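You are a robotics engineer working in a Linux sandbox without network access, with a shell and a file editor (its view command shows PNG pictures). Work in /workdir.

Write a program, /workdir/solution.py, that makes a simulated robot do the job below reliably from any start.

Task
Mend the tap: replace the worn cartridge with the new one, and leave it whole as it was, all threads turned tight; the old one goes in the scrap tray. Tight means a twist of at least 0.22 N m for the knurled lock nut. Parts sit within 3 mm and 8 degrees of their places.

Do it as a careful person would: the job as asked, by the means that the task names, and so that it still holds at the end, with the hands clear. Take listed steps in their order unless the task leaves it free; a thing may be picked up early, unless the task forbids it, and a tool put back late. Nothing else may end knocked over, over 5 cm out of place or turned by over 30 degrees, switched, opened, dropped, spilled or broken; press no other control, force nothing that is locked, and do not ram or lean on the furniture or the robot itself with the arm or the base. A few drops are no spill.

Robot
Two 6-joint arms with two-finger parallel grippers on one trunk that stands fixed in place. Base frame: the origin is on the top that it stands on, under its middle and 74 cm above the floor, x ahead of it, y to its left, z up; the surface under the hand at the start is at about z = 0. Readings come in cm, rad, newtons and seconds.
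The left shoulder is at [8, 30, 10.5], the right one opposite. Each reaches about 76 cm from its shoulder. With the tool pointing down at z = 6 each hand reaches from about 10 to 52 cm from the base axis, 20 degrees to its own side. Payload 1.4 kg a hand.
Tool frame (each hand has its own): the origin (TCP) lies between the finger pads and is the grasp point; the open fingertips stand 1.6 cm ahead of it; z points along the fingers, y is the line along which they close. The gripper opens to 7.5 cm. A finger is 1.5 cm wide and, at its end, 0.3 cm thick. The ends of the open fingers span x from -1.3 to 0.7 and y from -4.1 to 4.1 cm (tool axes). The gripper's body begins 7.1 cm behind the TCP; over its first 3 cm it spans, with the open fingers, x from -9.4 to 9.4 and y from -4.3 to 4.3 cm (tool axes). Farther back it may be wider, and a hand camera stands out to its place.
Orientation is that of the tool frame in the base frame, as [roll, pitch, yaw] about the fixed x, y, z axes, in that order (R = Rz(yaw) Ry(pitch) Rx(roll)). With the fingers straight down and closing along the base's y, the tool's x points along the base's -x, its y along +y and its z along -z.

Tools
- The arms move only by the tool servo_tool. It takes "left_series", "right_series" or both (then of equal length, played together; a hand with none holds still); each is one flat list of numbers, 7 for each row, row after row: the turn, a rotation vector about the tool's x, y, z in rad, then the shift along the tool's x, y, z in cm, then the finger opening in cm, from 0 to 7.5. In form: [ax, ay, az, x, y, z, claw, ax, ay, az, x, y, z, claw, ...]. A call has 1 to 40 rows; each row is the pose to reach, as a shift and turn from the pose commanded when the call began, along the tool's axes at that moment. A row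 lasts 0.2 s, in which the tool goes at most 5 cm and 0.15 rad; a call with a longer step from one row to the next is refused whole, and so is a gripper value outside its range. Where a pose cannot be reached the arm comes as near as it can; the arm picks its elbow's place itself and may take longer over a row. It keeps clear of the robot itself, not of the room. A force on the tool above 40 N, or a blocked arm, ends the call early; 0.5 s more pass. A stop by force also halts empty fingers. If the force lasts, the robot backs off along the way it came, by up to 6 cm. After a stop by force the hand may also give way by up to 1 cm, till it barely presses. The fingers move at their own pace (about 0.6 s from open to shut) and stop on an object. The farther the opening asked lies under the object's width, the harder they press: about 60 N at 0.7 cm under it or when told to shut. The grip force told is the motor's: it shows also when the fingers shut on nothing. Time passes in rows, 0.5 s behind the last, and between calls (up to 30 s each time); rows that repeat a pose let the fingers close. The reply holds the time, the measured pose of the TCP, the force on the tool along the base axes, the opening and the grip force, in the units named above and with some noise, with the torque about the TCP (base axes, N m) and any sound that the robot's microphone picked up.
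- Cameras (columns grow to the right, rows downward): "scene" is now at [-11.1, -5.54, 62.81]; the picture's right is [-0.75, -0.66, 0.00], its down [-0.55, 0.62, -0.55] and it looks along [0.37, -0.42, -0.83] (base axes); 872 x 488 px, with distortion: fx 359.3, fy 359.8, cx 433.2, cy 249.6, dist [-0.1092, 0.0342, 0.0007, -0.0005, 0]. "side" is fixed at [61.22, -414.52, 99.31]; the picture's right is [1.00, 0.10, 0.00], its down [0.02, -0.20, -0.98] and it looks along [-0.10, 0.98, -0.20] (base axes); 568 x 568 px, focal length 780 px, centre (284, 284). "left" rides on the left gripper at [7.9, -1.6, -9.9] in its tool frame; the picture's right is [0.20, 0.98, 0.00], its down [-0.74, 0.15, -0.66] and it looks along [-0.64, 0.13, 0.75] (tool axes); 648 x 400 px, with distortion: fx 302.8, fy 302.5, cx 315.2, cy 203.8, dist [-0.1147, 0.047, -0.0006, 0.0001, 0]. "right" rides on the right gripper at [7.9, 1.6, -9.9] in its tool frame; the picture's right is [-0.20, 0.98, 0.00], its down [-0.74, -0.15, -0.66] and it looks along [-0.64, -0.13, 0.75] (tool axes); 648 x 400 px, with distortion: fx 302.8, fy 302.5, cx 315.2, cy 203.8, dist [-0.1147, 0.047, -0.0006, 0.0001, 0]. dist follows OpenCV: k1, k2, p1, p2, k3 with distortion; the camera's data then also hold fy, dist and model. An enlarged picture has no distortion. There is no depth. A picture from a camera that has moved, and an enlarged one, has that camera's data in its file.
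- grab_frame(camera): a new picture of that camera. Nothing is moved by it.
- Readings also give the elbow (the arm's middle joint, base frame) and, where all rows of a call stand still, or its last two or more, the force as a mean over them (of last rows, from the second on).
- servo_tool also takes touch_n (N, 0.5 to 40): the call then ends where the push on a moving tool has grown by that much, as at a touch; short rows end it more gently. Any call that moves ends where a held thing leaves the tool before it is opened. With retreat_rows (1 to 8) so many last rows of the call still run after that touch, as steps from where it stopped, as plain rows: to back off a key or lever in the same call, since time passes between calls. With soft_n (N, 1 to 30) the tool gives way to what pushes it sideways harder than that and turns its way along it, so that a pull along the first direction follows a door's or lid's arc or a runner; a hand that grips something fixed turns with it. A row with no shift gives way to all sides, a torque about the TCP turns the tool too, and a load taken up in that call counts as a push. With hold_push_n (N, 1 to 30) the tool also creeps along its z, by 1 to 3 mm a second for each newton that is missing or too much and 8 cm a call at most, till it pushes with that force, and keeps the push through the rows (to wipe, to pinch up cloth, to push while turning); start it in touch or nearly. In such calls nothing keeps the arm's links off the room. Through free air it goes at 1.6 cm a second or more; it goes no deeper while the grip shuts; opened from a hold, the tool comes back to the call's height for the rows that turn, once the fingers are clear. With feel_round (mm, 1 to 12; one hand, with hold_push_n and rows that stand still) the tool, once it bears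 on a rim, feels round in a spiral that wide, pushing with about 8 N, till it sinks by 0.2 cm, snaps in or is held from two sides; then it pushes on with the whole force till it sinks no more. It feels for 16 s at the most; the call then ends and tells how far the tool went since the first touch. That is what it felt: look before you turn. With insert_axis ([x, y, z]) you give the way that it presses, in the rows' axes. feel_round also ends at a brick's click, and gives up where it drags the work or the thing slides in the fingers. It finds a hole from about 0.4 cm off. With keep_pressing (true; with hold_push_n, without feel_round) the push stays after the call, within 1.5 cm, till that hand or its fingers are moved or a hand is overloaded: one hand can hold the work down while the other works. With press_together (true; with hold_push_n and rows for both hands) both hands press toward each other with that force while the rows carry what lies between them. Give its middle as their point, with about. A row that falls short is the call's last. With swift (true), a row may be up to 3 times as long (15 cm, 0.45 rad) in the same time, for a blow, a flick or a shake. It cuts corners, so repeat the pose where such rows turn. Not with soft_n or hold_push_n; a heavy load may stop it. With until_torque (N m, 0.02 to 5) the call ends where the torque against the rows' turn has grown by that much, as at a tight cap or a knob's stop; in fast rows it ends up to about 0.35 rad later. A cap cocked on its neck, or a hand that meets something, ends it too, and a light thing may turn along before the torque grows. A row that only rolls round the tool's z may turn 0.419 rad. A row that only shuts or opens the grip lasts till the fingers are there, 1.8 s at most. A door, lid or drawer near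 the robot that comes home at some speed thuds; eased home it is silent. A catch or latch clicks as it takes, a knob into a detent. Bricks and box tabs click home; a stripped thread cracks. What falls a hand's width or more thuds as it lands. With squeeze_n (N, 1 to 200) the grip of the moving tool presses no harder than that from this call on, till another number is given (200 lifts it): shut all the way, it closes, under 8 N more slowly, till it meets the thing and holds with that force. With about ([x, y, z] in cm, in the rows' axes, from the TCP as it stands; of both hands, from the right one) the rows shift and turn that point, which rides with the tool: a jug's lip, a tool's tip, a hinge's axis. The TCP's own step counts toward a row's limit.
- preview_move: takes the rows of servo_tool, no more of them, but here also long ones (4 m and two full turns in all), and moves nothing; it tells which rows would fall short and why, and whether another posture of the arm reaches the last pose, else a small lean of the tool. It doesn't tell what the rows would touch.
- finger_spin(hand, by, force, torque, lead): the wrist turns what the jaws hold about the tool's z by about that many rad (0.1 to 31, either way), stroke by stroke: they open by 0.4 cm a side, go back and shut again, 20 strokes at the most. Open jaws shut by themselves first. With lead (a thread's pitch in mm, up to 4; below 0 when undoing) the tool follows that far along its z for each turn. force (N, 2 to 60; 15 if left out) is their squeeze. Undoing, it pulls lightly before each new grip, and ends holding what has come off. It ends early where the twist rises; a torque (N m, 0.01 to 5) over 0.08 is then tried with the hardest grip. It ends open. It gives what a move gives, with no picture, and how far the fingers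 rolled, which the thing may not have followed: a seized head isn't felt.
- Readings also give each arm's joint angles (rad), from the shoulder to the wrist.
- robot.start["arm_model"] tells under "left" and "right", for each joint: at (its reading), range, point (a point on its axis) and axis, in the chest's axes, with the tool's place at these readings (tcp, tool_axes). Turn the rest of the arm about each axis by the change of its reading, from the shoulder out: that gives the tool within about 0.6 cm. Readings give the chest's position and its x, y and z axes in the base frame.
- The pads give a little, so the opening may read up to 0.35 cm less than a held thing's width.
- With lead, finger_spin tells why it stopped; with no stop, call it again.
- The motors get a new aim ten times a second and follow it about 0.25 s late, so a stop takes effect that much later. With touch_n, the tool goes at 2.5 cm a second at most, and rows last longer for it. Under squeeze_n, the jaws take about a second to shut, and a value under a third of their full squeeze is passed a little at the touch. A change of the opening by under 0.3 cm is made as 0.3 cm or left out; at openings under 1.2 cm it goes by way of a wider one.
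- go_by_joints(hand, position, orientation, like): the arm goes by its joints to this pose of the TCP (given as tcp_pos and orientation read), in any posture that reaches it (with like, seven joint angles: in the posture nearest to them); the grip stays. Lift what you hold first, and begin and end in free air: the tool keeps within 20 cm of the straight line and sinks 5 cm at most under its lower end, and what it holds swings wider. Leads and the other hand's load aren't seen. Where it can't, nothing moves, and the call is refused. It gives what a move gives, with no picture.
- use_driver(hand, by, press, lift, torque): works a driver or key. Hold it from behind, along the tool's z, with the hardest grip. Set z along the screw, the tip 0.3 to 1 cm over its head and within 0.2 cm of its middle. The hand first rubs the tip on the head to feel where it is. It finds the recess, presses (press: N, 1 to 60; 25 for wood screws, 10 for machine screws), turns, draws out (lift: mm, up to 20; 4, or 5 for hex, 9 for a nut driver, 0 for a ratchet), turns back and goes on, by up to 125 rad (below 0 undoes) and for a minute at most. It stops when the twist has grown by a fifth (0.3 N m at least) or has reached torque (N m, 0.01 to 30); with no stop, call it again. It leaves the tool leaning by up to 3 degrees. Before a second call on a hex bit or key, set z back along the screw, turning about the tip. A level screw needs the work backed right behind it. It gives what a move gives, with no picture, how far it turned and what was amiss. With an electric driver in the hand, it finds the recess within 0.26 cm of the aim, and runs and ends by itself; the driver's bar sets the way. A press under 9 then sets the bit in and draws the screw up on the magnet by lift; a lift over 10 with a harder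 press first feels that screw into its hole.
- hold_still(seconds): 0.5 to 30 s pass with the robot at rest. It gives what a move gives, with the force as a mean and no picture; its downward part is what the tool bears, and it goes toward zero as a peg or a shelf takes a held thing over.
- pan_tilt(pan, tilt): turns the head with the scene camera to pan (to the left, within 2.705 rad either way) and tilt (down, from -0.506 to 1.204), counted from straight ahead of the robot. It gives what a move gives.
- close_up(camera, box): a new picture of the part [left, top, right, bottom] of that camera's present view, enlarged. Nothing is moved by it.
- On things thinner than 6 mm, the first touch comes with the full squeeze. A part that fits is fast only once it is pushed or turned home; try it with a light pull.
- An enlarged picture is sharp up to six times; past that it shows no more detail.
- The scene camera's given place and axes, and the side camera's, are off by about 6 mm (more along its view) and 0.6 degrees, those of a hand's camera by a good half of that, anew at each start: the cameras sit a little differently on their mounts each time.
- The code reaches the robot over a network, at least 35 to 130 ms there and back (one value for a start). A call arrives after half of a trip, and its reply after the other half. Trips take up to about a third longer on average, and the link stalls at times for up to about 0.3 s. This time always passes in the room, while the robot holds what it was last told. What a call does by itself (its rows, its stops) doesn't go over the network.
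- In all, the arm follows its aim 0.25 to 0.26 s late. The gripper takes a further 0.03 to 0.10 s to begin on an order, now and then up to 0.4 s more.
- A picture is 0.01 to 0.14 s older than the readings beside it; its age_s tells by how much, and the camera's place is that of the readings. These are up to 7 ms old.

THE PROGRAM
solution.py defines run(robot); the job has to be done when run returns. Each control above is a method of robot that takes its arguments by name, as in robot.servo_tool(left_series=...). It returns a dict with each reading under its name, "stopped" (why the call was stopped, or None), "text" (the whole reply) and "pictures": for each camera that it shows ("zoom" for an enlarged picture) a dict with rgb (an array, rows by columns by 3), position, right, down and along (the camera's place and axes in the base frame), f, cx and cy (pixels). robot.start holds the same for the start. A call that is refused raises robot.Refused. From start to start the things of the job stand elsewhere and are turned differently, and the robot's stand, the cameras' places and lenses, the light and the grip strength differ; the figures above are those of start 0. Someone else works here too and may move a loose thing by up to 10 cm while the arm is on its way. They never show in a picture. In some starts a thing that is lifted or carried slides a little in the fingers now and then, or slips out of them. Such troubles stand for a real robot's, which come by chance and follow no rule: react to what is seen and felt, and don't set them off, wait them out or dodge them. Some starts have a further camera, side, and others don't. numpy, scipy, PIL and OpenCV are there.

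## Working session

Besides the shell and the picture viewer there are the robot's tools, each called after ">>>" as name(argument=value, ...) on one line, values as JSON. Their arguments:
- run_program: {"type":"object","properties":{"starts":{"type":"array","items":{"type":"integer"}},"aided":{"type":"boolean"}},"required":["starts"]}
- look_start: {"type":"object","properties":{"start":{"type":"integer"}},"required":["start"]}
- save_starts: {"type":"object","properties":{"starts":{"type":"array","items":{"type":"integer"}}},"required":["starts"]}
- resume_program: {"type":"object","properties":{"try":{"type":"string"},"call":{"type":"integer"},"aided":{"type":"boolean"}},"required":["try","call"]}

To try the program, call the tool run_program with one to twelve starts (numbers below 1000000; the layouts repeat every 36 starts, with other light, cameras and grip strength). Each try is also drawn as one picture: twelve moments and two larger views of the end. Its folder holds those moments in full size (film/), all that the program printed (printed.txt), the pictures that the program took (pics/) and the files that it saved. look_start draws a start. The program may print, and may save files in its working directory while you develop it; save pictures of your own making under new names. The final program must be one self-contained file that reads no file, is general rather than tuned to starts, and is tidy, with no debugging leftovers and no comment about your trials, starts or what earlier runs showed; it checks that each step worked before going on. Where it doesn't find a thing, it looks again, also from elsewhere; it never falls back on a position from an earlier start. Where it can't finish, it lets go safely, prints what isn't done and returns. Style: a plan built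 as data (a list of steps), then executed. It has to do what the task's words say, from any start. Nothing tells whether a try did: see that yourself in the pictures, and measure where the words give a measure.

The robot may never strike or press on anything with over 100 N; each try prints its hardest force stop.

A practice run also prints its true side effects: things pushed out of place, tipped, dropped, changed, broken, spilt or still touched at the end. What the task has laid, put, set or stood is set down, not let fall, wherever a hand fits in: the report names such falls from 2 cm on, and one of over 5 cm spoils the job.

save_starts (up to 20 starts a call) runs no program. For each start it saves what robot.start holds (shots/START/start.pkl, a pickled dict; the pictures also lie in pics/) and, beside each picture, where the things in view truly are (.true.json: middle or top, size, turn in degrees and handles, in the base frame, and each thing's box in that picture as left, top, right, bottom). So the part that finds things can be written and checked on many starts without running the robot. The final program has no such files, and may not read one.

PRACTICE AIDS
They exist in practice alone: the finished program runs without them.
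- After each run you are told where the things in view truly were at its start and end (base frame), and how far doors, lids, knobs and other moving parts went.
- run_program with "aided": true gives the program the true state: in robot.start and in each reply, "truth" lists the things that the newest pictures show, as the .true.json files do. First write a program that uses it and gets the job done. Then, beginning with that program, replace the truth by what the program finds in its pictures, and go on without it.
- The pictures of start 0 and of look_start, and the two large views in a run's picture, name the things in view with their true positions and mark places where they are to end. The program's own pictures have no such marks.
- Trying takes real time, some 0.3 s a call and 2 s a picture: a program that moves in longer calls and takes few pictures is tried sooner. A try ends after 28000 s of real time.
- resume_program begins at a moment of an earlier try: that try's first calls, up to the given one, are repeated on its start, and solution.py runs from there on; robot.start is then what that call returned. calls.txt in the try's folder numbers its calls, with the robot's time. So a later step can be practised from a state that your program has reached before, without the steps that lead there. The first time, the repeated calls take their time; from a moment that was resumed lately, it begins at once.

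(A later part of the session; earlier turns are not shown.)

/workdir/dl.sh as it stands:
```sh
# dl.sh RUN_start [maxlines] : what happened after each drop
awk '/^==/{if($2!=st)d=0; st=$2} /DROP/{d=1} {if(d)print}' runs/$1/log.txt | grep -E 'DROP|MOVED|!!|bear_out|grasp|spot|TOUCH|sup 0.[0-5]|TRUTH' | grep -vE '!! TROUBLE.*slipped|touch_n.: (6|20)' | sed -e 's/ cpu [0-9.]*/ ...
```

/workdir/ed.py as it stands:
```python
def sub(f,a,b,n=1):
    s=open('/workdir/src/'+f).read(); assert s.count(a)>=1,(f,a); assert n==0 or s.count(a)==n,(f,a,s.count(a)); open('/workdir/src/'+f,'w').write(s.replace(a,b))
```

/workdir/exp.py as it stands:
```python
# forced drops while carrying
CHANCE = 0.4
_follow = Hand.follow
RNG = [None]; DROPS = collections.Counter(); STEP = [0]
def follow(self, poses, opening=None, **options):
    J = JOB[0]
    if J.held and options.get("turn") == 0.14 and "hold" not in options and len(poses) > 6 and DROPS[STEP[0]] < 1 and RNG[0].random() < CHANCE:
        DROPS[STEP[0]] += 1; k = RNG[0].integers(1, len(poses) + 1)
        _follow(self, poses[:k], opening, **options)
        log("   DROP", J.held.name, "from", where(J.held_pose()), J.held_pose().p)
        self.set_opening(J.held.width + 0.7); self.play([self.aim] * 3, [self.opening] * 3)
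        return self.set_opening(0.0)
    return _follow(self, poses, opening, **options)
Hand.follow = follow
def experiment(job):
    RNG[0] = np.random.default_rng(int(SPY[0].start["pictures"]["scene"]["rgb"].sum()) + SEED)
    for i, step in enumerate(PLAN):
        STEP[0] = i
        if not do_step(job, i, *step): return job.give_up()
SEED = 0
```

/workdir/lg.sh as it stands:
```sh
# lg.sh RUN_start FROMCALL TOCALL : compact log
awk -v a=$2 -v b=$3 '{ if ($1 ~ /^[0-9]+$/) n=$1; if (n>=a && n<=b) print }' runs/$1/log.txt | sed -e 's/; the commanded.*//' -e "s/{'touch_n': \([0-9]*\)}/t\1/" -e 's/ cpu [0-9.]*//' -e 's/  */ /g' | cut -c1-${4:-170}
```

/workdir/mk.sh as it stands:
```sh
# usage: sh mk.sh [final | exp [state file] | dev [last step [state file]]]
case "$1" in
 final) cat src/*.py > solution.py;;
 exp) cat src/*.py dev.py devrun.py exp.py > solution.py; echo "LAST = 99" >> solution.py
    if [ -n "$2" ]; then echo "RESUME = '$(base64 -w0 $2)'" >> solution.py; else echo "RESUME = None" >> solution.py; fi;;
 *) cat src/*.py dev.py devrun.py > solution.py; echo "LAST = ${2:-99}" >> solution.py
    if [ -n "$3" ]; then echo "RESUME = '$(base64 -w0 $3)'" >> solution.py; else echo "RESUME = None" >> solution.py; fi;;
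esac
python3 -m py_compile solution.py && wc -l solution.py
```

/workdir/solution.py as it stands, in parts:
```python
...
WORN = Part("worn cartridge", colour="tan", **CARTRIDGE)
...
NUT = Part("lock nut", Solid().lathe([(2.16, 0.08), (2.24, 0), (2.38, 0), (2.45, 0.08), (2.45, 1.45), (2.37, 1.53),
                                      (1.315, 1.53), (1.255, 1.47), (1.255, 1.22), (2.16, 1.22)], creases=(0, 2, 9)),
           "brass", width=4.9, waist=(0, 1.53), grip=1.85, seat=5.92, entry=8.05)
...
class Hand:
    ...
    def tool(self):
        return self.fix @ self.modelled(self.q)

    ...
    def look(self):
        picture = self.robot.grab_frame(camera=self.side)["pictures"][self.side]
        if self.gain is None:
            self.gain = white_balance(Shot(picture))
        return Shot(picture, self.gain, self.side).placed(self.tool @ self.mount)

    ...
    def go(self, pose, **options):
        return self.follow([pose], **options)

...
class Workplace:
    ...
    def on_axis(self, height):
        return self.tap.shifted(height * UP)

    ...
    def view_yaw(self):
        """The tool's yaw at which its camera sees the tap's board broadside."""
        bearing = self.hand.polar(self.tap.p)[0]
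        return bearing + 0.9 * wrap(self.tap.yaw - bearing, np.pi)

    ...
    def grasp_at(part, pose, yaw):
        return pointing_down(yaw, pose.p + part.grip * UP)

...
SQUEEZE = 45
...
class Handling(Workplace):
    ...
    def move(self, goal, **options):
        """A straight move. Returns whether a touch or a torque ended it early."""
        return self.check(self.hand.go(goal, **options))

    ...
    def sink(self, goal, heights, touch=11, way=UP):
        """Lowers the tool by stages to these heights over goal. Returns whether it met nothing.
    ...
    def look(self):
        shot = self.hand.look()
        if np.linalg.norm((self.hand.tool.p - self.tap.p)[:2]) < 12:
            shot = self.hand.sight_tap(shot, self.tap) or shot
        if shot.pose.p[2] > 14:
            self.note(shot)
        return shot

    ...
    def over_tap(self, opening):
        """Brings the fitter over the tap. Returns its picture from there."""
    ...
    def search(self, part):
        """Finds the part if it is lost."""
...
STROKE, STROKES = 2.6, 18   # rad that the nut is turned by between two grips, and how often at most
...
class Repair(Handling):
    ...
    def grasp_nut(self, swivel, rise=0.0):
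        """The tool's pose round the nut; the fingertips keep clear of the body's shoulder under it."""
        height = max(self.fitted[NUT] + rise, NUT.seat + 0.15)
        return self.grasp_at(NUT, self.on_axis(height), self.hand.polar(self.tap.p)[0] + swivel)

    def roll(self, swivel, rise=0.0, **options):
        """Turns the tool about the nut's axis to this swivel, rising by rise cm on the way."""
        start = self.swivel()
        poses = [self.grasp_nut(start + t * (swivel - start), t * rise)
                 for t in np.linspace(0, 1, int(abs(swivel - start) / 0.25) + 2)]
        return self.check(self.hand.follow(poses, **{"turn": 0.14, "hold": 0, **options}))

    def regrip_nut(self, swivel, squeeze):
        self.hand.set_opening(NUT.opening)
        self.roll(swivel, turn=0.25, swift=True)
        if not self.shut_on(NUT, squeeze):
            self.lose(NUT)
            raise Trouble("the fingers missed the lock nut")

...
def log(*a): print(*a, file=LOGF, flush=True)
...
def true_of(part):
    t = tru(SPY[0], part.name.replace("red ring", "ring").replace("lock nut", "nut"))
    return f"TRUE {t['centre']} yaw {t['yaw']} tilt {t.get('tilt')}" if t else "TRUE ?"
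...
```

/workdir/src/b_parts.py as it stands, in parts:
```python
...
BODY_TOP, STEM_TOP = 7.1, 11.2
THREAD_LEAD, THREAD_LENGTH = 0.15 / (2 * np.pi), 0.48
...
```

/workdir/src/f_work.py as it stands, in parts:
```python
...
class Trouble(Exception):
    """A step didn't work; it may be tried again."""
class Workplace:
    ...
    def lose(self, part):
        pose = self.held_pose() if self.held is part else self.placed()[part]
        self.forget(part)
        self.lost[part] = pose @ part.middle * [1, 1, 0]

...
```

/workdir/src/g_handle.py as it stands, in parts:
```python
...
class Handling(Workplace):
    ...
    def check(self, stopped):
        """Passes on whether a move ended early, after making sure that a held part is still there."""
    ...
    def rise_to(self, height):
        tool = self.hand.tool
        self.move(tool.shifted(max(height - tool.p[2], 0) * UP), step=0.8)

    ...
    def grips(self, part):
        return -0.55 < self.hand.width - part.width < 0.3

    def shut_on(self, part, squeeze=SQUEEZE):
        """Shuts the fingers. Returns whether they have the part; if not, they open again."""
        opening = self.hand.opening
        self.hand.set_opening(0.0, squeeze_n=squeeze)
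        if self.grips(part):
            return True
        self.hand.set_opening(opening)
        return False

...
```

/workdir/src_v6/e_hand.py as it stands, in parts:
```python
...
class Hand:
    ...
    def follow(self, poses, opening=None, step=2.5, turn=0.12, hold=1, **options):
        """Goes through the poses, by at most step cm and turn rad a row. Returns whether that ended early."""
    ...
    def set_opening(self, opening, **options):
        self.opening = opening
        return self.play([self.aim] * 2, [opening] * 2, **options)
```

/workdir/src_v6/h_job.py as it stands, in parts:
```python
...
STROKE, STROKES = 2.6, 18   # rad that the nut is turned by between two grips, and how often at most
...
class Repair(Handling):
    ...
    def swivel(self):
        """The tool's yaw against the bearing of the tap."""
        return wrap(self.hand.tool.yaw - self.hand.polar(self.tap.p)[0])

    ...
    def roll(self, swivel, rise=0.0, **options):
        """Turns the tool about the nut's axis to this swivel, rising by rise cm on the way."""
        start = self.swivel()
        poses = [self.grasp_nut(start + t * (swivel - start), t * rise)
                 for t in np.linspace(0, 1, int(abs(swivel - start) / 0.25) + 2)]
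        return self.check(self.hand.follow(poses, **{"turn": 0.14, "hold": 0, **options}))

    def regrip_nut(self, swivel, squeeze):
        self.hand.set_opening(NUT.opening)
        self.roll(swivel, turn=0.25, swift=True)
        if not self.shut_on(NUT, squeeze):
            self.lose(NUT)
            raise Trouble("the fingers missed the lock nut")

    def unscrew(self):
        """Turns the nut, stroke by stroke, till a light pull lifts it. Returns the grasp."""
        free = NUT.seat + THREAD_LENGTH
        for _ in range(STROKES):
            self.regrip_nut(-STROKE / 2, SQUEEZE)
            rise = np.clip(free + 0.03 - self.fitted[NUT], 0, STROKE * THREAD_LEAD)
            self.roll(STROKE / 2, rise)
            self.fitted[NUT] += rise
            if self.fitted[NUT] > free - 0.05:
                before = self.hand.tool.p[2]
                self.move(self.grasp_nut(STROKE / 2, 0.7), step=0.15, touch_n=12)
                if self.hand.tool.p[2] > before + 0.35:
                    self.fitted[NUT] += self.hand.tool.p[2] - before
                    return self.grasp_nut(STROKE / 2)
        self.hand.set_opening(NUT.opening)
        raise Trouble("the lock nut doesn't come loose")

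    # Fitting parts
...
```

```bash
cd /workdir; python3 - <<'E'
import cv2,numpy as np
ims=[cv2.imread(f'runs/041_start1130/fit_{n:03d}.jpg') for n in (388,418,423,428)]
cv2.imwrite('v.png',np.vstack([np.hstack(ims[:2]),np.hstack(ims[2:])]))
E
```

```text
(no output)
```

View /workdir/v.png

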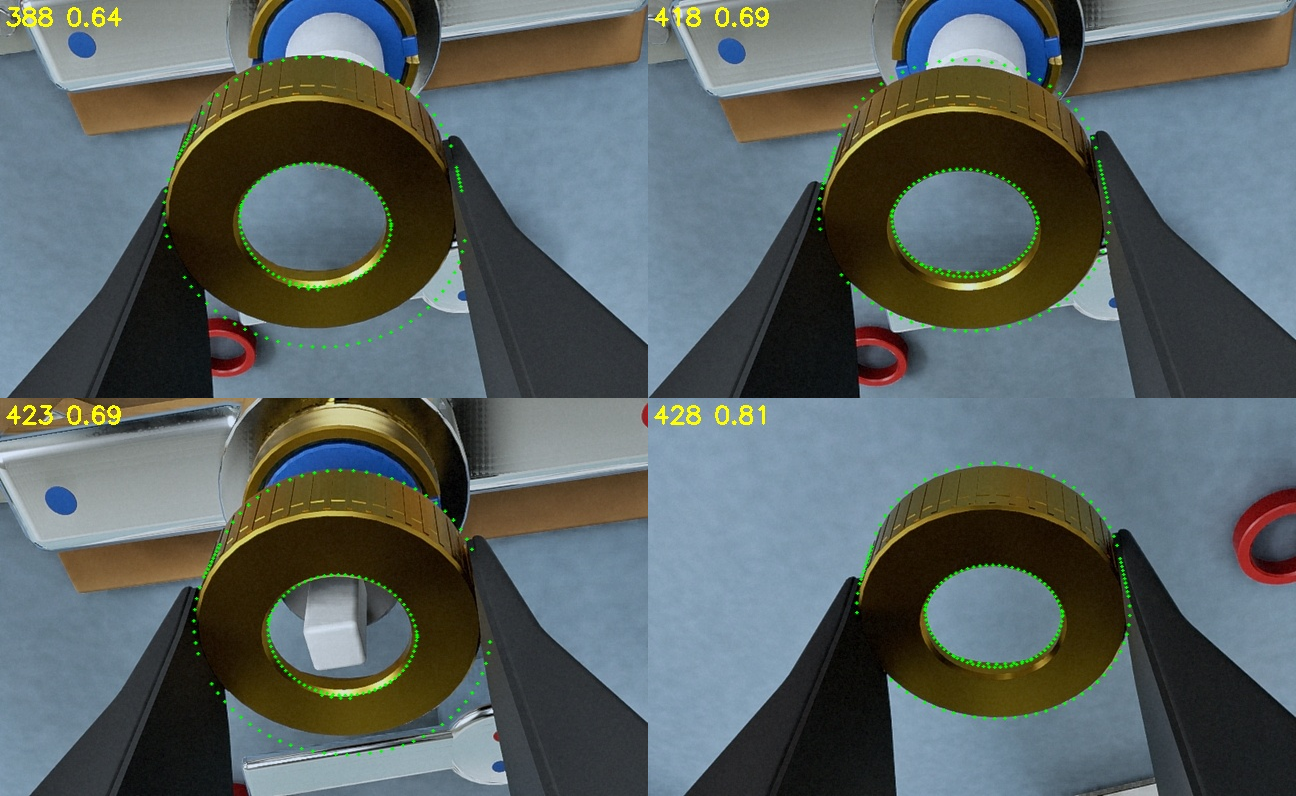

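```bash
cd /workdir; ls runs/041_start1126/state_09*; sh lg.sh 041_start1126 208 232 150 | tail -32; grep -E "^231 " runs/041_start1126/log.txt | cut -c100-500
```

```text
runs/041_start1126/state_09_212.pkl
runs/041_start1126/state_09_218.pkl
runs/041_start1126/state_09_234.pkl
208 t326 n2 [0.03 0.03 8.2 ] yaw-0.45 tilt [ 0.3 -0. ] F [-4.3 -2.6 0.2] Tz 0.08 w 4.83 41.3 {'squeeze_n': 45} 
209 t331 n20 [0.08 0.02 8.33] yaw2.12 tilt [ 0.6 -0.2] F [2.6 3.5 1.9] Tz -0.04 w 4.83 41.2 
210 t333 n7 [ 0.1 -0. 8.81] yaw2.14 tilt [ 0.4 -0.2] F [ 0. 0.6 -3.8] Tz -0.07 w 4.83 40.9 t12 
211 t334 n6 [0.13 0.02 9.39] yaw2.14 tilt [ 0.4 -0.2] F [-0.1 0.4 -3.9] Tz -0.03 w 4.83 41.3 
212 t337 n11 [ 0.12 0. 13.98] yaw2.14 tilt [ 0.5 -0.2] F [ 0.3 -0.4 -3. ] Tz -0.03 w 4.83 40.5 t20 
 TRUTH lock nut TRUE [23.5, -9.9, 12.8] yaw 5.0 tilt 1
== 9 put the lock nut aside 0 call 212 real 670
 spot lock nut at [13. 4. 0.] r 34 swivel 0.30 lean [0. 0.] part tilt 0 room 2.9
214 t340 n2 [ 0.1 0.07 15.08] yaw2.15 tilt [ 0.7 -0.1] F [-2.6 -2.9 -4.4] Tz -0.07 w 4.83 40.7 
 DROP lock nut from [ 0.01 0.07 13.17] yaw 0.8 tilt 0.3 [22.79 -9.6 13.17]
215 t341 n2 [ 0.08 0.07 15.07] yaw2.15 tilt [ 0.6 -0. ] F [ 0.1 0. -0.4] Tz -0.03 w 5.63 0.0 
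216 t342 n3 [ 0.08 0.07 15.07] yaw2.15 tilt [ 0.6 -0. ] F [-0.1 -0.7 0.4] Tz -0.03 w 5.63 0.0 
217 t345 n2 [ 0.09 0.07 15.07] yaw2.15 tilt [ 0.6 -0. ] F [ 0.3 -0.8 0.4] Tz -0.01 w 0.0 26.5 
218 t346 n2 [ 0.09 0.07 15.07] yaw2.15 tilt [ 0.6 -0. ] F [ 1.1 -0.7 0.4] Tz -0.03 w 0.61 0.1 
!! TROUBLE the lock nut slipped out of the fingers
== 9 put the lock nut aside 1 call 218 real 686
219 t350 n17 [-0. -0.14 13.7 ] yaw0.11 tilt [ 0.2 -0.7] F [3.1 2. 0.7] Tz 0.06 w 7.49 0.1 
 see#220 True [-0.12 -0.08 0.29] [-0.12 0.1 -0.03]
 fit#221 lock nut sup 0.88 tap [-0.03 -0.01 6.41] yaw 0.1 tilt 0.6 | tool [-0.06 0.13 7.25] [-0.1 -0.3] moved 0.49
222 t351 n2 [-0.08 -0.08 13.71] yaw0.11 tilt [ 0.6 -0.6] F [2. 2.1 0.8] Tz 0.01 w 6.88 0.0 
 see#223 True [ 0.01 -0.02 0.02] [-0. -0.01 0. ]
224 t353 n4 [ 0.1 -0.09 12.82] yaw0.09 tilt [ 0.5 -0.5] F [-0.5 -0.1 1.9] Tz 0.07 w 6.88 0.1 t11 
225 t356 n10 [ 0.06 -0.04 9.38] yaw0.09 tilt [ 0.3 -0.5] F [0.6 0.3 2.5] Tz 0.04 w 6.88 0.1 t11 
226 t357 n3 [ 0.01 -0.04 8.68] yaw0.09 tilt [ 0.3 -0.5] F [ 0. -0.2 1.4] Tz 0.01 w 6.88 0.0 t11 
227 t358 n2 [-0.03 -0.07 8.25] yaw0.09 tilt [ 0.2 -0.5] F [0.7 0.1 1.9] Tz 0.08 w 6.88 0.0 t11 
228 t359 n2 [-0.02 -0.06 8.24] yaw0.09 tilt [ 0.3 -0.5] F [ 0.4 -0.5 2.8] Tz 0.06 w 6.88 0.1 
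229 t360 n4 [-0.03 0.09 8.07] yaw-0.46 tilt [ 0. -0.6] F [3.7 3. 0.7] Tz 0.03 w 6.88 0.0 {'swift': True} 
230 t362 n2 [0.02 0.11 8.05] yaw-0.47 tilt [ 0.1 -0.4] F [ 4.1 3.6 -0.5] Tz 0.07 w 4.83 41.3 {'squeeze_n': 45} 
231 t365 n20 [1.63 2.75 7.99] yaw1.05 tilt [3.8 6.1] F [-1.5 1.3 0.5] Tz 0.01 w 0.0 21.9 row 13 : the held thing left the tool
232 t371 n25 [1.04 2.59 8.65] yaw2.13 tilt [1.4 5.7] F [ 4.6 7.9 -2.8] Tz -0.05 w 0.0 22.1 t12 
: the held thing left the tool; the commanded pose is now the measured one 
```

```bash
cd /workdir; sh mk.sh dev 9 runs/041_start1126/state_09_218.pkl; cat >> solution.py <<'E'
def experiment(job):
    job.search(NUT); job.over_tap(NUT.opening)
    grasp = job.grasp_at(NUT, job.on_axis(job.fitted[NUT]), job.view_yaw())
    job.sink(grasp, (job.hand.tool.p[2] - grasp.p[2] - 1, 1.0, 0.4, 0.0))
    job.regrip_nut(-STROKE / 2, SQUEEZE)
    for s in np.arange(-1.1, 0.5, 0.2):
        job.hand.go(job.grasp_nut(s), hold=2); sh = job.hand.look(); log("   nut", true_of(NUT), true_of(WORN))
        if job.hand.width < 4: break
E
```

```text
2308 solution.py
```

>>> resume_program(try="041_start1126", call=218, aided=true)

```text
start 1126: the program ran to its end; ended at 376 s after 28 calls; force stops 0; side effects: btap nut is still touched; picture: runs/042_start1126/film.png
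truly, at the start (base frame, cm): new cartridge middle [34.2, -19.5, 3.8], turned 124.0 degrees; chrome dome cover middle [23.5, -10.0, 7.5], turned -90.0 degrees; tap lever middle [19.9, -10.0, 11.3], turned -90.0 degrees; scrap tray top [27.0, -37.6, 0.4], turned -68.0 degrees; shower head carton middle [50.0, 42.0, 4.0], turned -99.0 degrees; scrap tray middle [27.0, -37.6, 1.4], turned -68.0 degrees; cartridge carton middle [58.0, -41.0, 4.8], turned -99.0 degrees; leaflet middle [58.5, -3.1, 13.3], turned -101.0 degrees; shower hose carton middle [52.0, -62.0, 3.0], turned -99.0 degrees
truly, at the end (base frame, cm): new cartridge middle [34.2, -19.5, 3.8], turned 124.0 degrees; red heat limit ring middle [33.2, -11.3, 0.5], turned -22.0 degrees; knurled lock nut middle [23.5, -10.0, 7.1], turned 6.0 degrees; chrome dome cover middle [37.5, -31.2, 1.7], turned 132.0 degrees; tap lever middle [10.4, -9.6, 1.9], turned -65.0 degrees; worn cartridge middle [23.5, -10.0, 7.4], turned -91.0 degrees; scrap tray top [27.0, -37.6, 0.4], turned -68.0 degrees; shower head carton middle [50.0, 42.0, 4.0], turned -99.0 degrees; scrap tray middle [27.0, -37.6, 1.4], turned -68.0 degrees; leaflet middle [58.5, -3.1, 13.3], turned -101.0 degrees
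```

```bash
cd /workdir; tail -24 runs/042_start1126/log.txt | sed -e 's/  */ /g' | cut -c1-170
```

```text
 see#223 True [ 0.03 -0.15 0.02] [ 0.01 -0.03 0.01]
224 t353 n4 [ 0.02 -0.05 12.71] yaw0.10 tilt [ 0.4 -0.4] F [1.2 1.5 3.4] Tz 0.04 w 6.88 0.0 {'touch_n': 11} 
225 t355 n10 [0.07 0.01 9.38] yaw0.08 tilt [0.3 0.1] F [1. 0.8 2.2] Tz 0.02 w 6.88 0.0 {'touch_n': 11} 
226 t357 n3 [-0.01 0.02 8.78] yaw0.08 tilt [0.1 0.1] F [ 0. -0.1 2. ] Tz 0.05 w 6.88 0.0 {'touch_n': 11} 
227 t358 n2 [-0.07 -0.05 8.22] yaw0.08 tilt [ 0.2 -0. ] F [-0.5 0.7 2.3] Tz 0.04 w 6.88 0.1 {'touch_n': 11} 
228 t359 n2 [-0.04 -0.01 8.21] yaw0.08 tilt [0.3 0.1] F [-0.9 -1.5 2.1] Tz 0.03 w 6.88 0.0 
229 t360 n4 [-0.04 0.01 8.15] yaw-0.45 tilt [-0.1 0. ] F [3.7 3. 1.6] Tz 0.03 w 6.88 0.0 {'swift': True} 
230 t362 n2 [0.03 0.1 8.06] yaw-0.48 tilt [-0.1 0.3] F [2.8 3.3 0.9] Tz 0.05 w 4.83 41.0 {'squeeze_n': 45} 
231 t363 n5 [-0.05 0.19 8.05] yaw-0.36 tilt [-0.4 -0. ] F [-0.9 0.2 -0.3] Tz -0.67 w 4.83 41.5 
 nut TRUE [23.5, -10.0, 7.2] yaw 8.0 tilt 0 TRUE [23.5, -10.0, 7.4] yaw -91.0 tilt 0
233 t365 n5 [-0.07 0.18 8.12] yaw-0.12 tilt [-0.1 0.1] F [-1. -1.3 0.4] Tz -0.27 w 4.7 35.5 
 nut TRUE [23.5, -10.0, 7.2] yaw 8.0 tilt 0 TRUE [23.5, -10.0, 7.4] yaw -91.0 tilt 0
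235 t367 n5 [-0.23 0.23 8.1 ] yaw0.02 tilt [-0.6 -0.2] F [-5. -5.1 -0.4] Tz -0.95 w 4.8 39.9 
 nut TRUE [23.5, -10.0, 7.2] yaw 8.0 tilt 0 TRUE [23.5, -10.0, 7.4] yaw -91.0 tilt 0
237 t368 n5 [-0.08 0.17 8.08] yaw0.26 tilt [-0.1 0.1] F [-4.4 -1.6 -0.1] Tz -0.42 w 4.8 40.5 
 nut TRUE [23.5, -10.0, 7.2] yaw 8.0 tilt 0 TRUE [23.5, -10.0, 7.4] yaw -91.0 tilt 0
239 t371 n5 [0.14 0.31 8.12] yaw0.43 tilt [ 1. -0.] F [-2.7 -5.8 0.1] Tz -0.86 w 4.7 41.0 
 nut TRUE [23.5, -10.0, 7.2] yaw 8.0 tilt 0 TRUE [23.5, -10.0, 7.4] yaw -91.0 tilt 0
241 t372 n5 [0.22 0.42 8.1 ] yaw0.60 tilt [1.2 0.3] F [ 0.2 -2.5 1.8] Tz -1.03 w 4.8 46.6 
 nut TRUE [23.5, -10.0, 7.2] yaw 8.0 tilt 0 TRUE [23.5, -10.0, 7.4] yaw -91.0 tilt 0
243 t374 n5 [0.47 0.88 8.12] yaw0.85 tilt [1.7 1.9] F [3.2 3.5 4.7] Tz -0.6 w 4.67 39.3 
 nut TRUE [23.5, -10.0, 7.2] yaw 8.0 tilt 0 TRUE [23.5, -10.0, 7.4] yaw -91.0 tilt 0
245 t376 n5 [0.72 1.43 8.08] yaw1.10 tilt [1.6 3.4] F [-3. 0.4 3.2] Tz -0.1 w 4.22 39.1 
 nut TRUE [23.5, -10.0, 7.1] yaw 6.0 tilt 0 TRUE [23.5, -10.0, 7.4] yaw -91.0 tilt 0
```

```bash
cd /workdir; sh mk.sh dev 9 runs/041_start1126/state_09_218.pkl; cat >> solution.py <<'E'
def experiment(job):
    job.search(NUT); job.over_tap(NUT.opening)
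    grasp = job.grasp_at(NUT, job.on_axis(job.fitted[NUT]), job.view_yaw())
    job.sink(grasp, (job.hand.tool.p[2] - grasp.p[2] - 1, 1.0, 0.4, 0.0))
    def see(): job.hand.look(); log("   nut", true_of(NUT))
    job.regrip_nut(0, SQUEEZE); see()
    job.move(job.grasp_nut(0, 0.7), step=0.15, touch_n=12); see()
    job.move(job.grasp_nut(0, 1.2), step=0.15, touch_n=12); see()
    job.move(job.grasp_nut(0, 0), step=0.15, touch_n=9); see()
    job.regrip_nut(0.6, 15); job.roll(-0.6, -0.1, until_torque=0.25); see()
    job.regrip_nut(-STROKE / 2, SQUEEZE)
    for s in np.arange(-0.9, 1.31, 0.4):
        job.hand.go(job.grasp_nut(s), hold=2); see()
        if job.hand.width < 4: break
    job.move(job.grasp_nut(1.1, 0.7), step=0.15, touch_n=12); see()
E
```

```text
2308 solution.py
```

>>> resume_program(try="041_start1126", call=218, aided=true)

```text
start 1126: the program ran to its end; ended at 396 s after 41 calls; force stops 0; side effects: btap nut is still touched; picture: runs/043_start1126/film.png
truly, at the start (base frame, cm): new cartridge middle [34.2, -19.5, 3.8], turned 124.0 degrees; chrome dome cover middle [23.5, -10.0, 7.5], turned -90.0 degrees; tap lever middle [19.9, -10.0, 11.3], turned -90.0 degrees; scrap tray top [27.0, -37.6, 0.4], turned -68.0 degrees; shower head carton middle [50.0, 42.0, 4.0], turned -99.0 degrees; scrap tray middle [27.0, -37.6, 1.4], turned -68.0 degrees; cartridge carton middle [58.0, -41.0, 4.8], turned -99.0 degrees; leaflet middle [58.5, -3.1, 13.3], turned -101.0 degrees; shower hose carton middle [52.0, -62.0, 3.0], turned -99.0 degrees
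truly, at the end (base frame, cm): new cartridge middle [34.2, -19.5, 3.8], turned 124.0 degrees; red heat limit ring middle [33.2, -11.3, 0.5], turned -22.0 degrees; knurled lock nut middle [23.5, -10.0, 7.5], turned 75.0 degrees; chrome dome cover middle [37.5, -31.2, 1.7], turned 132.0 degrees; tap lever middle [10.4, -9.6, 1.9], turned -65.0 degrees; worn cartridge middle [23.5, -10.0, 7.4], turned -91.0 degrees; scrap tray top [27.0, -37.6, 0.4], turned -68.0 degrees; shower head carton middle [50.0, 42.0, 4.0], turned -99.0 degrees; scrap tray middle [27.0, -37.6, 1.4], turned -68.0 degrees; leaflet middle [58.5, -3.1, 13.3], turned -101.0 degrees
```

```bash
cd /workdir; tail -29 runs/043_start1126/log.txt | sed -e 's/  */ /g' -e 's/; the commanded.*//' | cut -c1-170
```

```text
 nut TRUE [23.5, -10.0, 7.2] yaw 5.0 tilt 0
 MOVED#234 knurled lock nut [23.5, -10.0, 7.2] -> [23.4, -10.1, 8.3] 6.0 0
234 t366 n12 [-0.04 0.13 9.25] yaw0.82 tilt [-0.1 0.5] F [ 1.1 0.3 -3.8] Tz -0.07 w 4.74 40.1 {'touch_n': 12} 
 nut TRUE [23.4, -10.1, 8.3] yaw 6.0 tilt 0
 MOVED#236 knurled lock nut [23.4, -10.1, 8.3] -> [23.5, -10.0, 7.5] 6.0 0
236 t369 n10 [0.04 0.19 8.38] yaw0.83 tilt [0.2 0.6] F [-0.8 0.1 1.3] Tz 0.0 w 4.74 40.0 {'touch_n': 9} 
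 nut TRUE [23.5, -10.0, 7.5] yaw 6.0 tilt 0
238 t370 n2 [-0.05 0.13 8.38] yaw0.83 tilt [0.3 0.4] F [ 0.7 -0.5 1.8] Tz -0.06 w 6.94 0.2 
239 t372 n4 [-0.21 0.03 8.2 ] yaw1.40 tilt [-0.2 -0.1] F [2.4 2.9 1.6] Tz -0.01 w 6.94 0.0 {'swift': True} 
240 t374 n2 [-0.04 0.01 8.21] yaw1.43 tilt [-0. -0.1] F [0.4 0.8 0.8] Tz -0.09 w 4.74 10.8 {'squeeze_n': 15} 
241 t377 n10 [-0.07 -0. 8.18] yaw0.25 tilt [-0.1 0.3] F [4.4 3.9 1.9] Tz 0.06 w 4.74 10.4 {'until_torque': 0.25} 
 nut TRUE [23.5, -10.0, 7.1] yaw -61.0 tilt 0
243 t378 n2 [-0.09 0.04 8.17] yaw0.24 tilt [-0.2 0.2] F [-0.6 -1.2 -0.9] Tz 0.01 w 6.94 0.0 
244 t380 n4 [-0.04 0. 8.27] yaw-0.43 tilt [-0.2 0. ] F [2.6 3.1 0.3] Tz 0.05 w 6.94 0.1 {'swift': True} 
245 t381 n2 [0.02 0.05 8.29] yaw-0.46 tilt [-0.1 0.1] F [-0.1 0.2 -0.4] Tz 0.09 w 4.83 41.1 {'squeeze_n': 45} 
246 t383 n7 [-0.06 0.11 8.31] yaw-0.09 tilt [-0.1 0.1] F [-2.5 -1.8 -0.9] Tz -0.1 w 4.83 41.5 
 nut TRUE [23.5, -10.0, 7.1] yaw -41.0 tilt 0
248 t385 n7 [-0.04 0.07 8.33] yaw0.31 tilt [0.2 0.2] F [-3.3 -2.3 -0.2] Tz -0.09 w 4.83 41.6 
 nut TRUE [23.5, -10.0, 7.1] yaw -18.0 tilt 0
250 t388 n7 [-0.06 0.09 8.35] yaw0.71 tilt [0.4 0.4] F [1.3 2. 4.1] Tz -0.09 w 4.83 41.7 
 nut TRUE [23.5, -10.0, 7.1] yaw 5.0 tilt 0
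252 t390 n7 [-0.05 0.09 8.36] yaw1.12 tilt [0.1 0.3] F [ 0.4 -1.1 1.5] Tz -0.03 w 4.83 40.8 
 nut TRUE [23.5, -10.0, 7.2] yaw 29.0 tilt 0
254 t392 n7 [-0.02 0.16 8.37] yaw1.52 tilt [0. 0.3] F [2.3 4.5 5.3] Tz -0.05 w 4.83 41.4 
 nut TRUE [23.5, -10.0, 7.2] yaw 52.0 tilt 0
256 t394 n7 [-0.06 0.17 8.4 ] yaw1.92 tilt [0.1 0.2] F [2.6 3.6 4. ] Tz -0.05 w 4.8 41.7 
 nut TRUE [23.5, -10.0, 7.2] yaw 75.0 tilt 0
258 t396 n7 [-0.06 0.06 8.81] yaw1.92 tilt [ 0. -0.1] F [ 0. -0.5 -3.6] Tz -0.05 w 4.8 42.2 {'touch_n': 12} 
 nut TRUE [23.5, -10.0, 7.5] yaw 75.0 tilt 1
```

```bash
cd /workdir; python3 - <<'E'
from ed import sub
sub('h_job.py', """        return self.check(self.hand.follow(poses, **{"turn": 0.14, "hold": 0, **options}))

    def regrip_nut(self, swivel, squeeze):
        self.hand.set_opening(NUT.opening)
        self.roll(swivel, turn=0.25, swift=True)
        if not self.shut_on(NUT, squeeze):
            self.lose(NUT)
            raise Trouble("the fingers missed the lock nut")

    def unscrew(self):
        \"\"\"Turns the nut, stroke by stroke, till a light pull lifts it. Returns the grasp.\"\"\"
        free = NUT.seat + THREAD_LENGTH
        for _ in range(STROKES):
            self.regrip_nut(-STROKE / 2, SQUEEZE)
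            rise = np.clip(free + 0.03 - self.fitted[NUT], 0, STROKE * THREAD_LEAD)
            self.roll(STROKE / 2, rise)
            self.fitted[NUT] += rise
            if self.fitted[NUT] > free - 0.05:
                before = self.hand.tool.p[2]
                self.move(self.grasp_nut(STROKE / 2, 0.7), step=0.15, touch_n=12)
                if self.hand.tool.p[2] > before + 0.35:
                    self.fitted[NUT] += self.hand.tool.p[2] - before
                    return self.grasp_nut(STROKE / 2)
        self.hand.set_opening(NUT.opening)
        raise Trouble("the lock nut doesn't come loose")
""", """        return self.hand.follow(poses, **{"turn": 0.14, "hold": 0, **options})

    def check_nut(self):
        if not self.grips(NUT):
            self.hand.set_opening(NUT.opening)
            self.rise_to(STEM_TOP + 2.5)
            self.lose(NUT)
            raise Trouble("the fingers have lost the lock nut")

    def regrip_nut(self, swivel, squeeze):
        self.hand.set_opening(NUT.opening)
        self.roll(swivel, turn=0.25, swift=True)
        self.hand.set_opening(0.0, squeeze_n=squeeze)
        self.check_nut()

    def nut_lifts(self):
        \"\"\"Whether the gripped nut is at the end of its thread and follows a light pull.\"\"\"
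        if self.fitted[NUT] < NUT.seat + THREAD_LENGTH - 0.1:
            return False
        before = self.hand.tool.p[2]
        self.move(self.grasp_nut(self.swivel(), 0.7), step=0.15, touch_n=12)
        self.check_nut()
        return self.hand.tool.p[2] > before + 0.35

    def unscrew(self):
        \"\"\"Turns the nut, stroke by stroke, till it is free. Returns the grasp.\"\"\"
        for _ in range(STROKES):
            self.regrip_nut(-STROKE / 2, SQUEEZE)
            if self.nut_lifts():
                break
            rise = np.clip(NUT.seat + THREAD_LENGTH + 0.03 - self.fitted[NUT], 0, STROKE * THREAD_LEAD)
            self.roll(STROKE / 2, rise)
            self.check_nut()
            self.fitted[NUT] += rise
            if self.nut_lifts():
                break
        else:
            self.hand.set_opening(NUT.opening)
            raise Trouble("the lock nut doesn't come loose")
        self.fitted[NUT] += 0.5
        return self.grasp_nut(self.swivel())
""")
sub('h_job.py', """until_torque=0.25)
""", """until_torque=0.25)
            self.check_nut()
""")
sub('g_handle.py', """    def shut_on(self, part, squeeze=SQUEEZE):""", """    def shut_on(self, part):""")
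sub('g_handle.py', """squeeze_n=squeeze)""", """squeeze_n=SQUEEZE)""")
E
cat d1.py; awk '/^== 8 /{f=1} /^== 9 /{f=0} f' runs/040_start1080/log.txt | sed -e 's/  */ /g' -e 's/; the commanded.*//' | cut -c1-150 | tail -16
```

```text
exec(open('off2.py').read())
def picfile(f,n):
    d=os.path.dirname(f); calls=[l.split() for l in open(d+'/calls.txt')]
    k=[int(c[0]) for c in calls if c[3] in('grab_frame','close_up')].index(n)
    return [p for p in sorted(glob.glob(d+'/pics/*.png'),key=lambda p:int(os.path.basename(p).split('_')[0])) if '/000_' not in p][k]
def loaddrop(f):
    n,attrs,pose,name,tool,width,tap,truth=L(f)
    s=Shot.__new__(Shot); vars(s).update(attrs); s.pose=Pose(*pose)
    s.image=cv2.imread(picfile(f,n))[:,:,::-1].astype(np.float32)*s.gain
    part=next(p for p in (WORN,NEW,NUT,RING,DOME,LEVER) if p.name==name)
    t=next((t for t in truth if name.replace('red ring','ring') in t['name'] and 'centre' in t),None)
    return s,part,Pose(*tool),width,Pose(*tap),t,truth
def bgr(s): return np.clip(s.image[:,:,::-1],0,255).astype(np.uint8)
def grid(ims,cols,w=324):
    h=int(w*ims[0].shape[0]/ims[0].shape[1]); ims=[cv2.resize(i,(w,h),interpolation=cv2.INTER_AREA) for i in ims]
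    ims+= [np.zeros_like(ims[0])]*(-len(ims)%cols)
    return np.vstack([np.hstack(ims[i:i+cols]) for i in range(0,len(ims),cols)])
100 t169 n12 [-0.03 0.05 7.82] yaw-0.43 tilt [-0.2 -0.2] F [2.4 2.6 1.4] Tz 0.03 w 6.96 0.1 {'swift': True} 
101 t170 n2 [-0.02 0.06 7.81] yaw-0.45 tilt [-0.1 -0.4] F [-2.8 -1.6 -0.5] Tz 0.03 w 4.78 41.7 {'squeeze_n': 45} 
102 t175 n20 [-0.1 0.14 8. ] yaw2.11 tilt [0.3 0. ] F [2.2 1.2 1. ] Tz -0.08 w 4.76 41.4 
103 t176 n2 [-0.1 0.08 7.88] yaw2.13 tilt [ 0.2 -0.1] F [2.5 3.6 2. ] Tz -0.02 w 6.88 0.1 
104 t179 n12 [-0.05 0.13 7.93] yaw-0.44 tilt [ 0.1 -0.2] F [3. 4. 0.3] Tz 0.09 w 6.88 0.2 {'swift': True} 
105 t181 n2 [-0.1 0.08 7.93] yaw-0.45 tilt [ 0. -0.4] F [3.1 2.8 3. ] Tz 0.06 w 4.8 39.4 {'squeeze_n': 45} 
106 t186 n20 [-0.05 0.08 8.11] yaw2.11 tilt [0.1 0.1] F [0.7 2.8 1.2] Tz -0.09 w 4.8 39.5 
107 t187 n7 [-0.07 0.1 8.12] yaw2.12 tilt [0. 0.1] F [-0.5 -4.2 -3.8] Tz -0.01 w 4.8 39.3 {'touch_n': 12} row 6 : TOUCH
108 t189 n2 [-0.05 0.07 8.11] yaw2.12 tilt [0. 0.] F [-0.2 -0.9 -0.8] Tz 0.02 w 6.9 0.1 
109 t192 n12 [-0.08 -0.12 8.22] yaw-0.40 tilt [-0.2 -0.3] F [3.3 2.7 0.9] Tz 0.05 w 6.9 0.2 {'swift': True} 
110 t193 n2 [ 0.06 -0.01 8.24] yaw-0.43 tilt [-0.1 -0.2] F [3.5 2.9 0.1] Tz 0.08 w 4.82 40.8 {'squeeze_n': 45} 
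111 t198 n20 [-0.04 0.18 8.34] yaw2.15 tilt [-0.2 0.2] F [2.1 2.2 5.4] Tz -0.06 w 4.82 40.6 
112 t200 n7 [-0.03 0.18 8.87] yaw2.16 tilt [-0.2 0.2] F [ 0. 0.3 -3.7] Tz -0.02 w 4.82 40.4 {'touch_n': 12} 
113 t202 n6 [-0.02 0.13 9.47] yaw2.16 tilt [-0.2 0.2] F [ 1. 0.9 -3.2] Tz -0.03 w 4.82 40.8 
114 t204 n11 [ 0.04 0.14 13.89] yaw2.16 tilt [-0.2 0.2] F [-0.7 0.2 -3.5] Tz -0.03 w 4.82 40.5 {'touch_n': 20} 
 TRUTH lock nut TRUE [23.6, -9.9, 12.7] yaw 7.0 tilt 0
```

```bash
cd /workdir && ls && wc -l src/*.py && cat mk.sh && ls runs | tail -15
```

```text
__pycache__
ba.py
cams.py
d1.py
dev.py
deveye.py
devlib.py
devrun.py
dl.sh
e1.py
e2.py
e3.py
e4.py
e5.py
e6.py
e7.py
e8.py
e9.py
ed.py
exp.py
exp2.py
exp_drop.py
exp_prev.py
feat0.pkl
feat1.pkl
final_v4.py
fits0.pkl
fits1.pkl
g1.py
g2.py
groups0.pkl
groups1.pkl
kin.py
last.sh
lg.sh
looks.pkl
mk.sh
mont.py
o1.txt
o2.txt
off.py
off2.py
p1.py
p2.py
p3.py
pba.py
pics
runs
s1.py
s2.py
shots
shots.py
solution.py
src
src_v1
src_v2
src_v3
src_v4
src_v5
src_v6
start0
summ.py
t1.py
t10.py
t11.py
t12.py
t2.py
t3.py
t4.py
t5.py
t6.py
t7.py
t8.py
t9.py
v.png
v1.py
v2.py
v3.py
view
   318 src/a_geom.py
   157 src/b_parts.py
   354 src/c_see.py
   209 src/d_scene.py
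   206 src/e_hand.py
   255 src/f_work.py
   350 src/g_handle.py
   332 src/h_job.py
  2181 total
# usage: sh mk.sh [final | exp [state file] | dev [last step [state file]]]
case "$1" in
 final) cat src/*.py > solution.py;;
 exp) cat src/*.py dev.py devrun.py exp.py > solution.py; echo "LAST = 99" >> solution.py
    if [ -n "$2" ]; then echo "RESUME = '$(base64 -w0 $2)'" >> solution.py; else echo "RESUME = None" >> solution.py; fi;;
 *) cat src/*.py dev.py devrun.py > solution.py; echo "LAST = ${2:-99}" >> solution.py
    if [ -n "$3" ]; then echo "RESUME = '$(base64 -w0 $3)'" >> solution.py; else echo "RESUME = None" >> solution.py; fi;;
esac
python3 -m py_compile solution.py && wc -l solution.py
040_start1092
040_start1093
040_start1096
040_start1098
040_start1099
041_start1119
041_start1120
041_start1123
041_start1126
041_start1127
041_start1130
041_start1131
041_start1134
042_start1126
043_start1126
```

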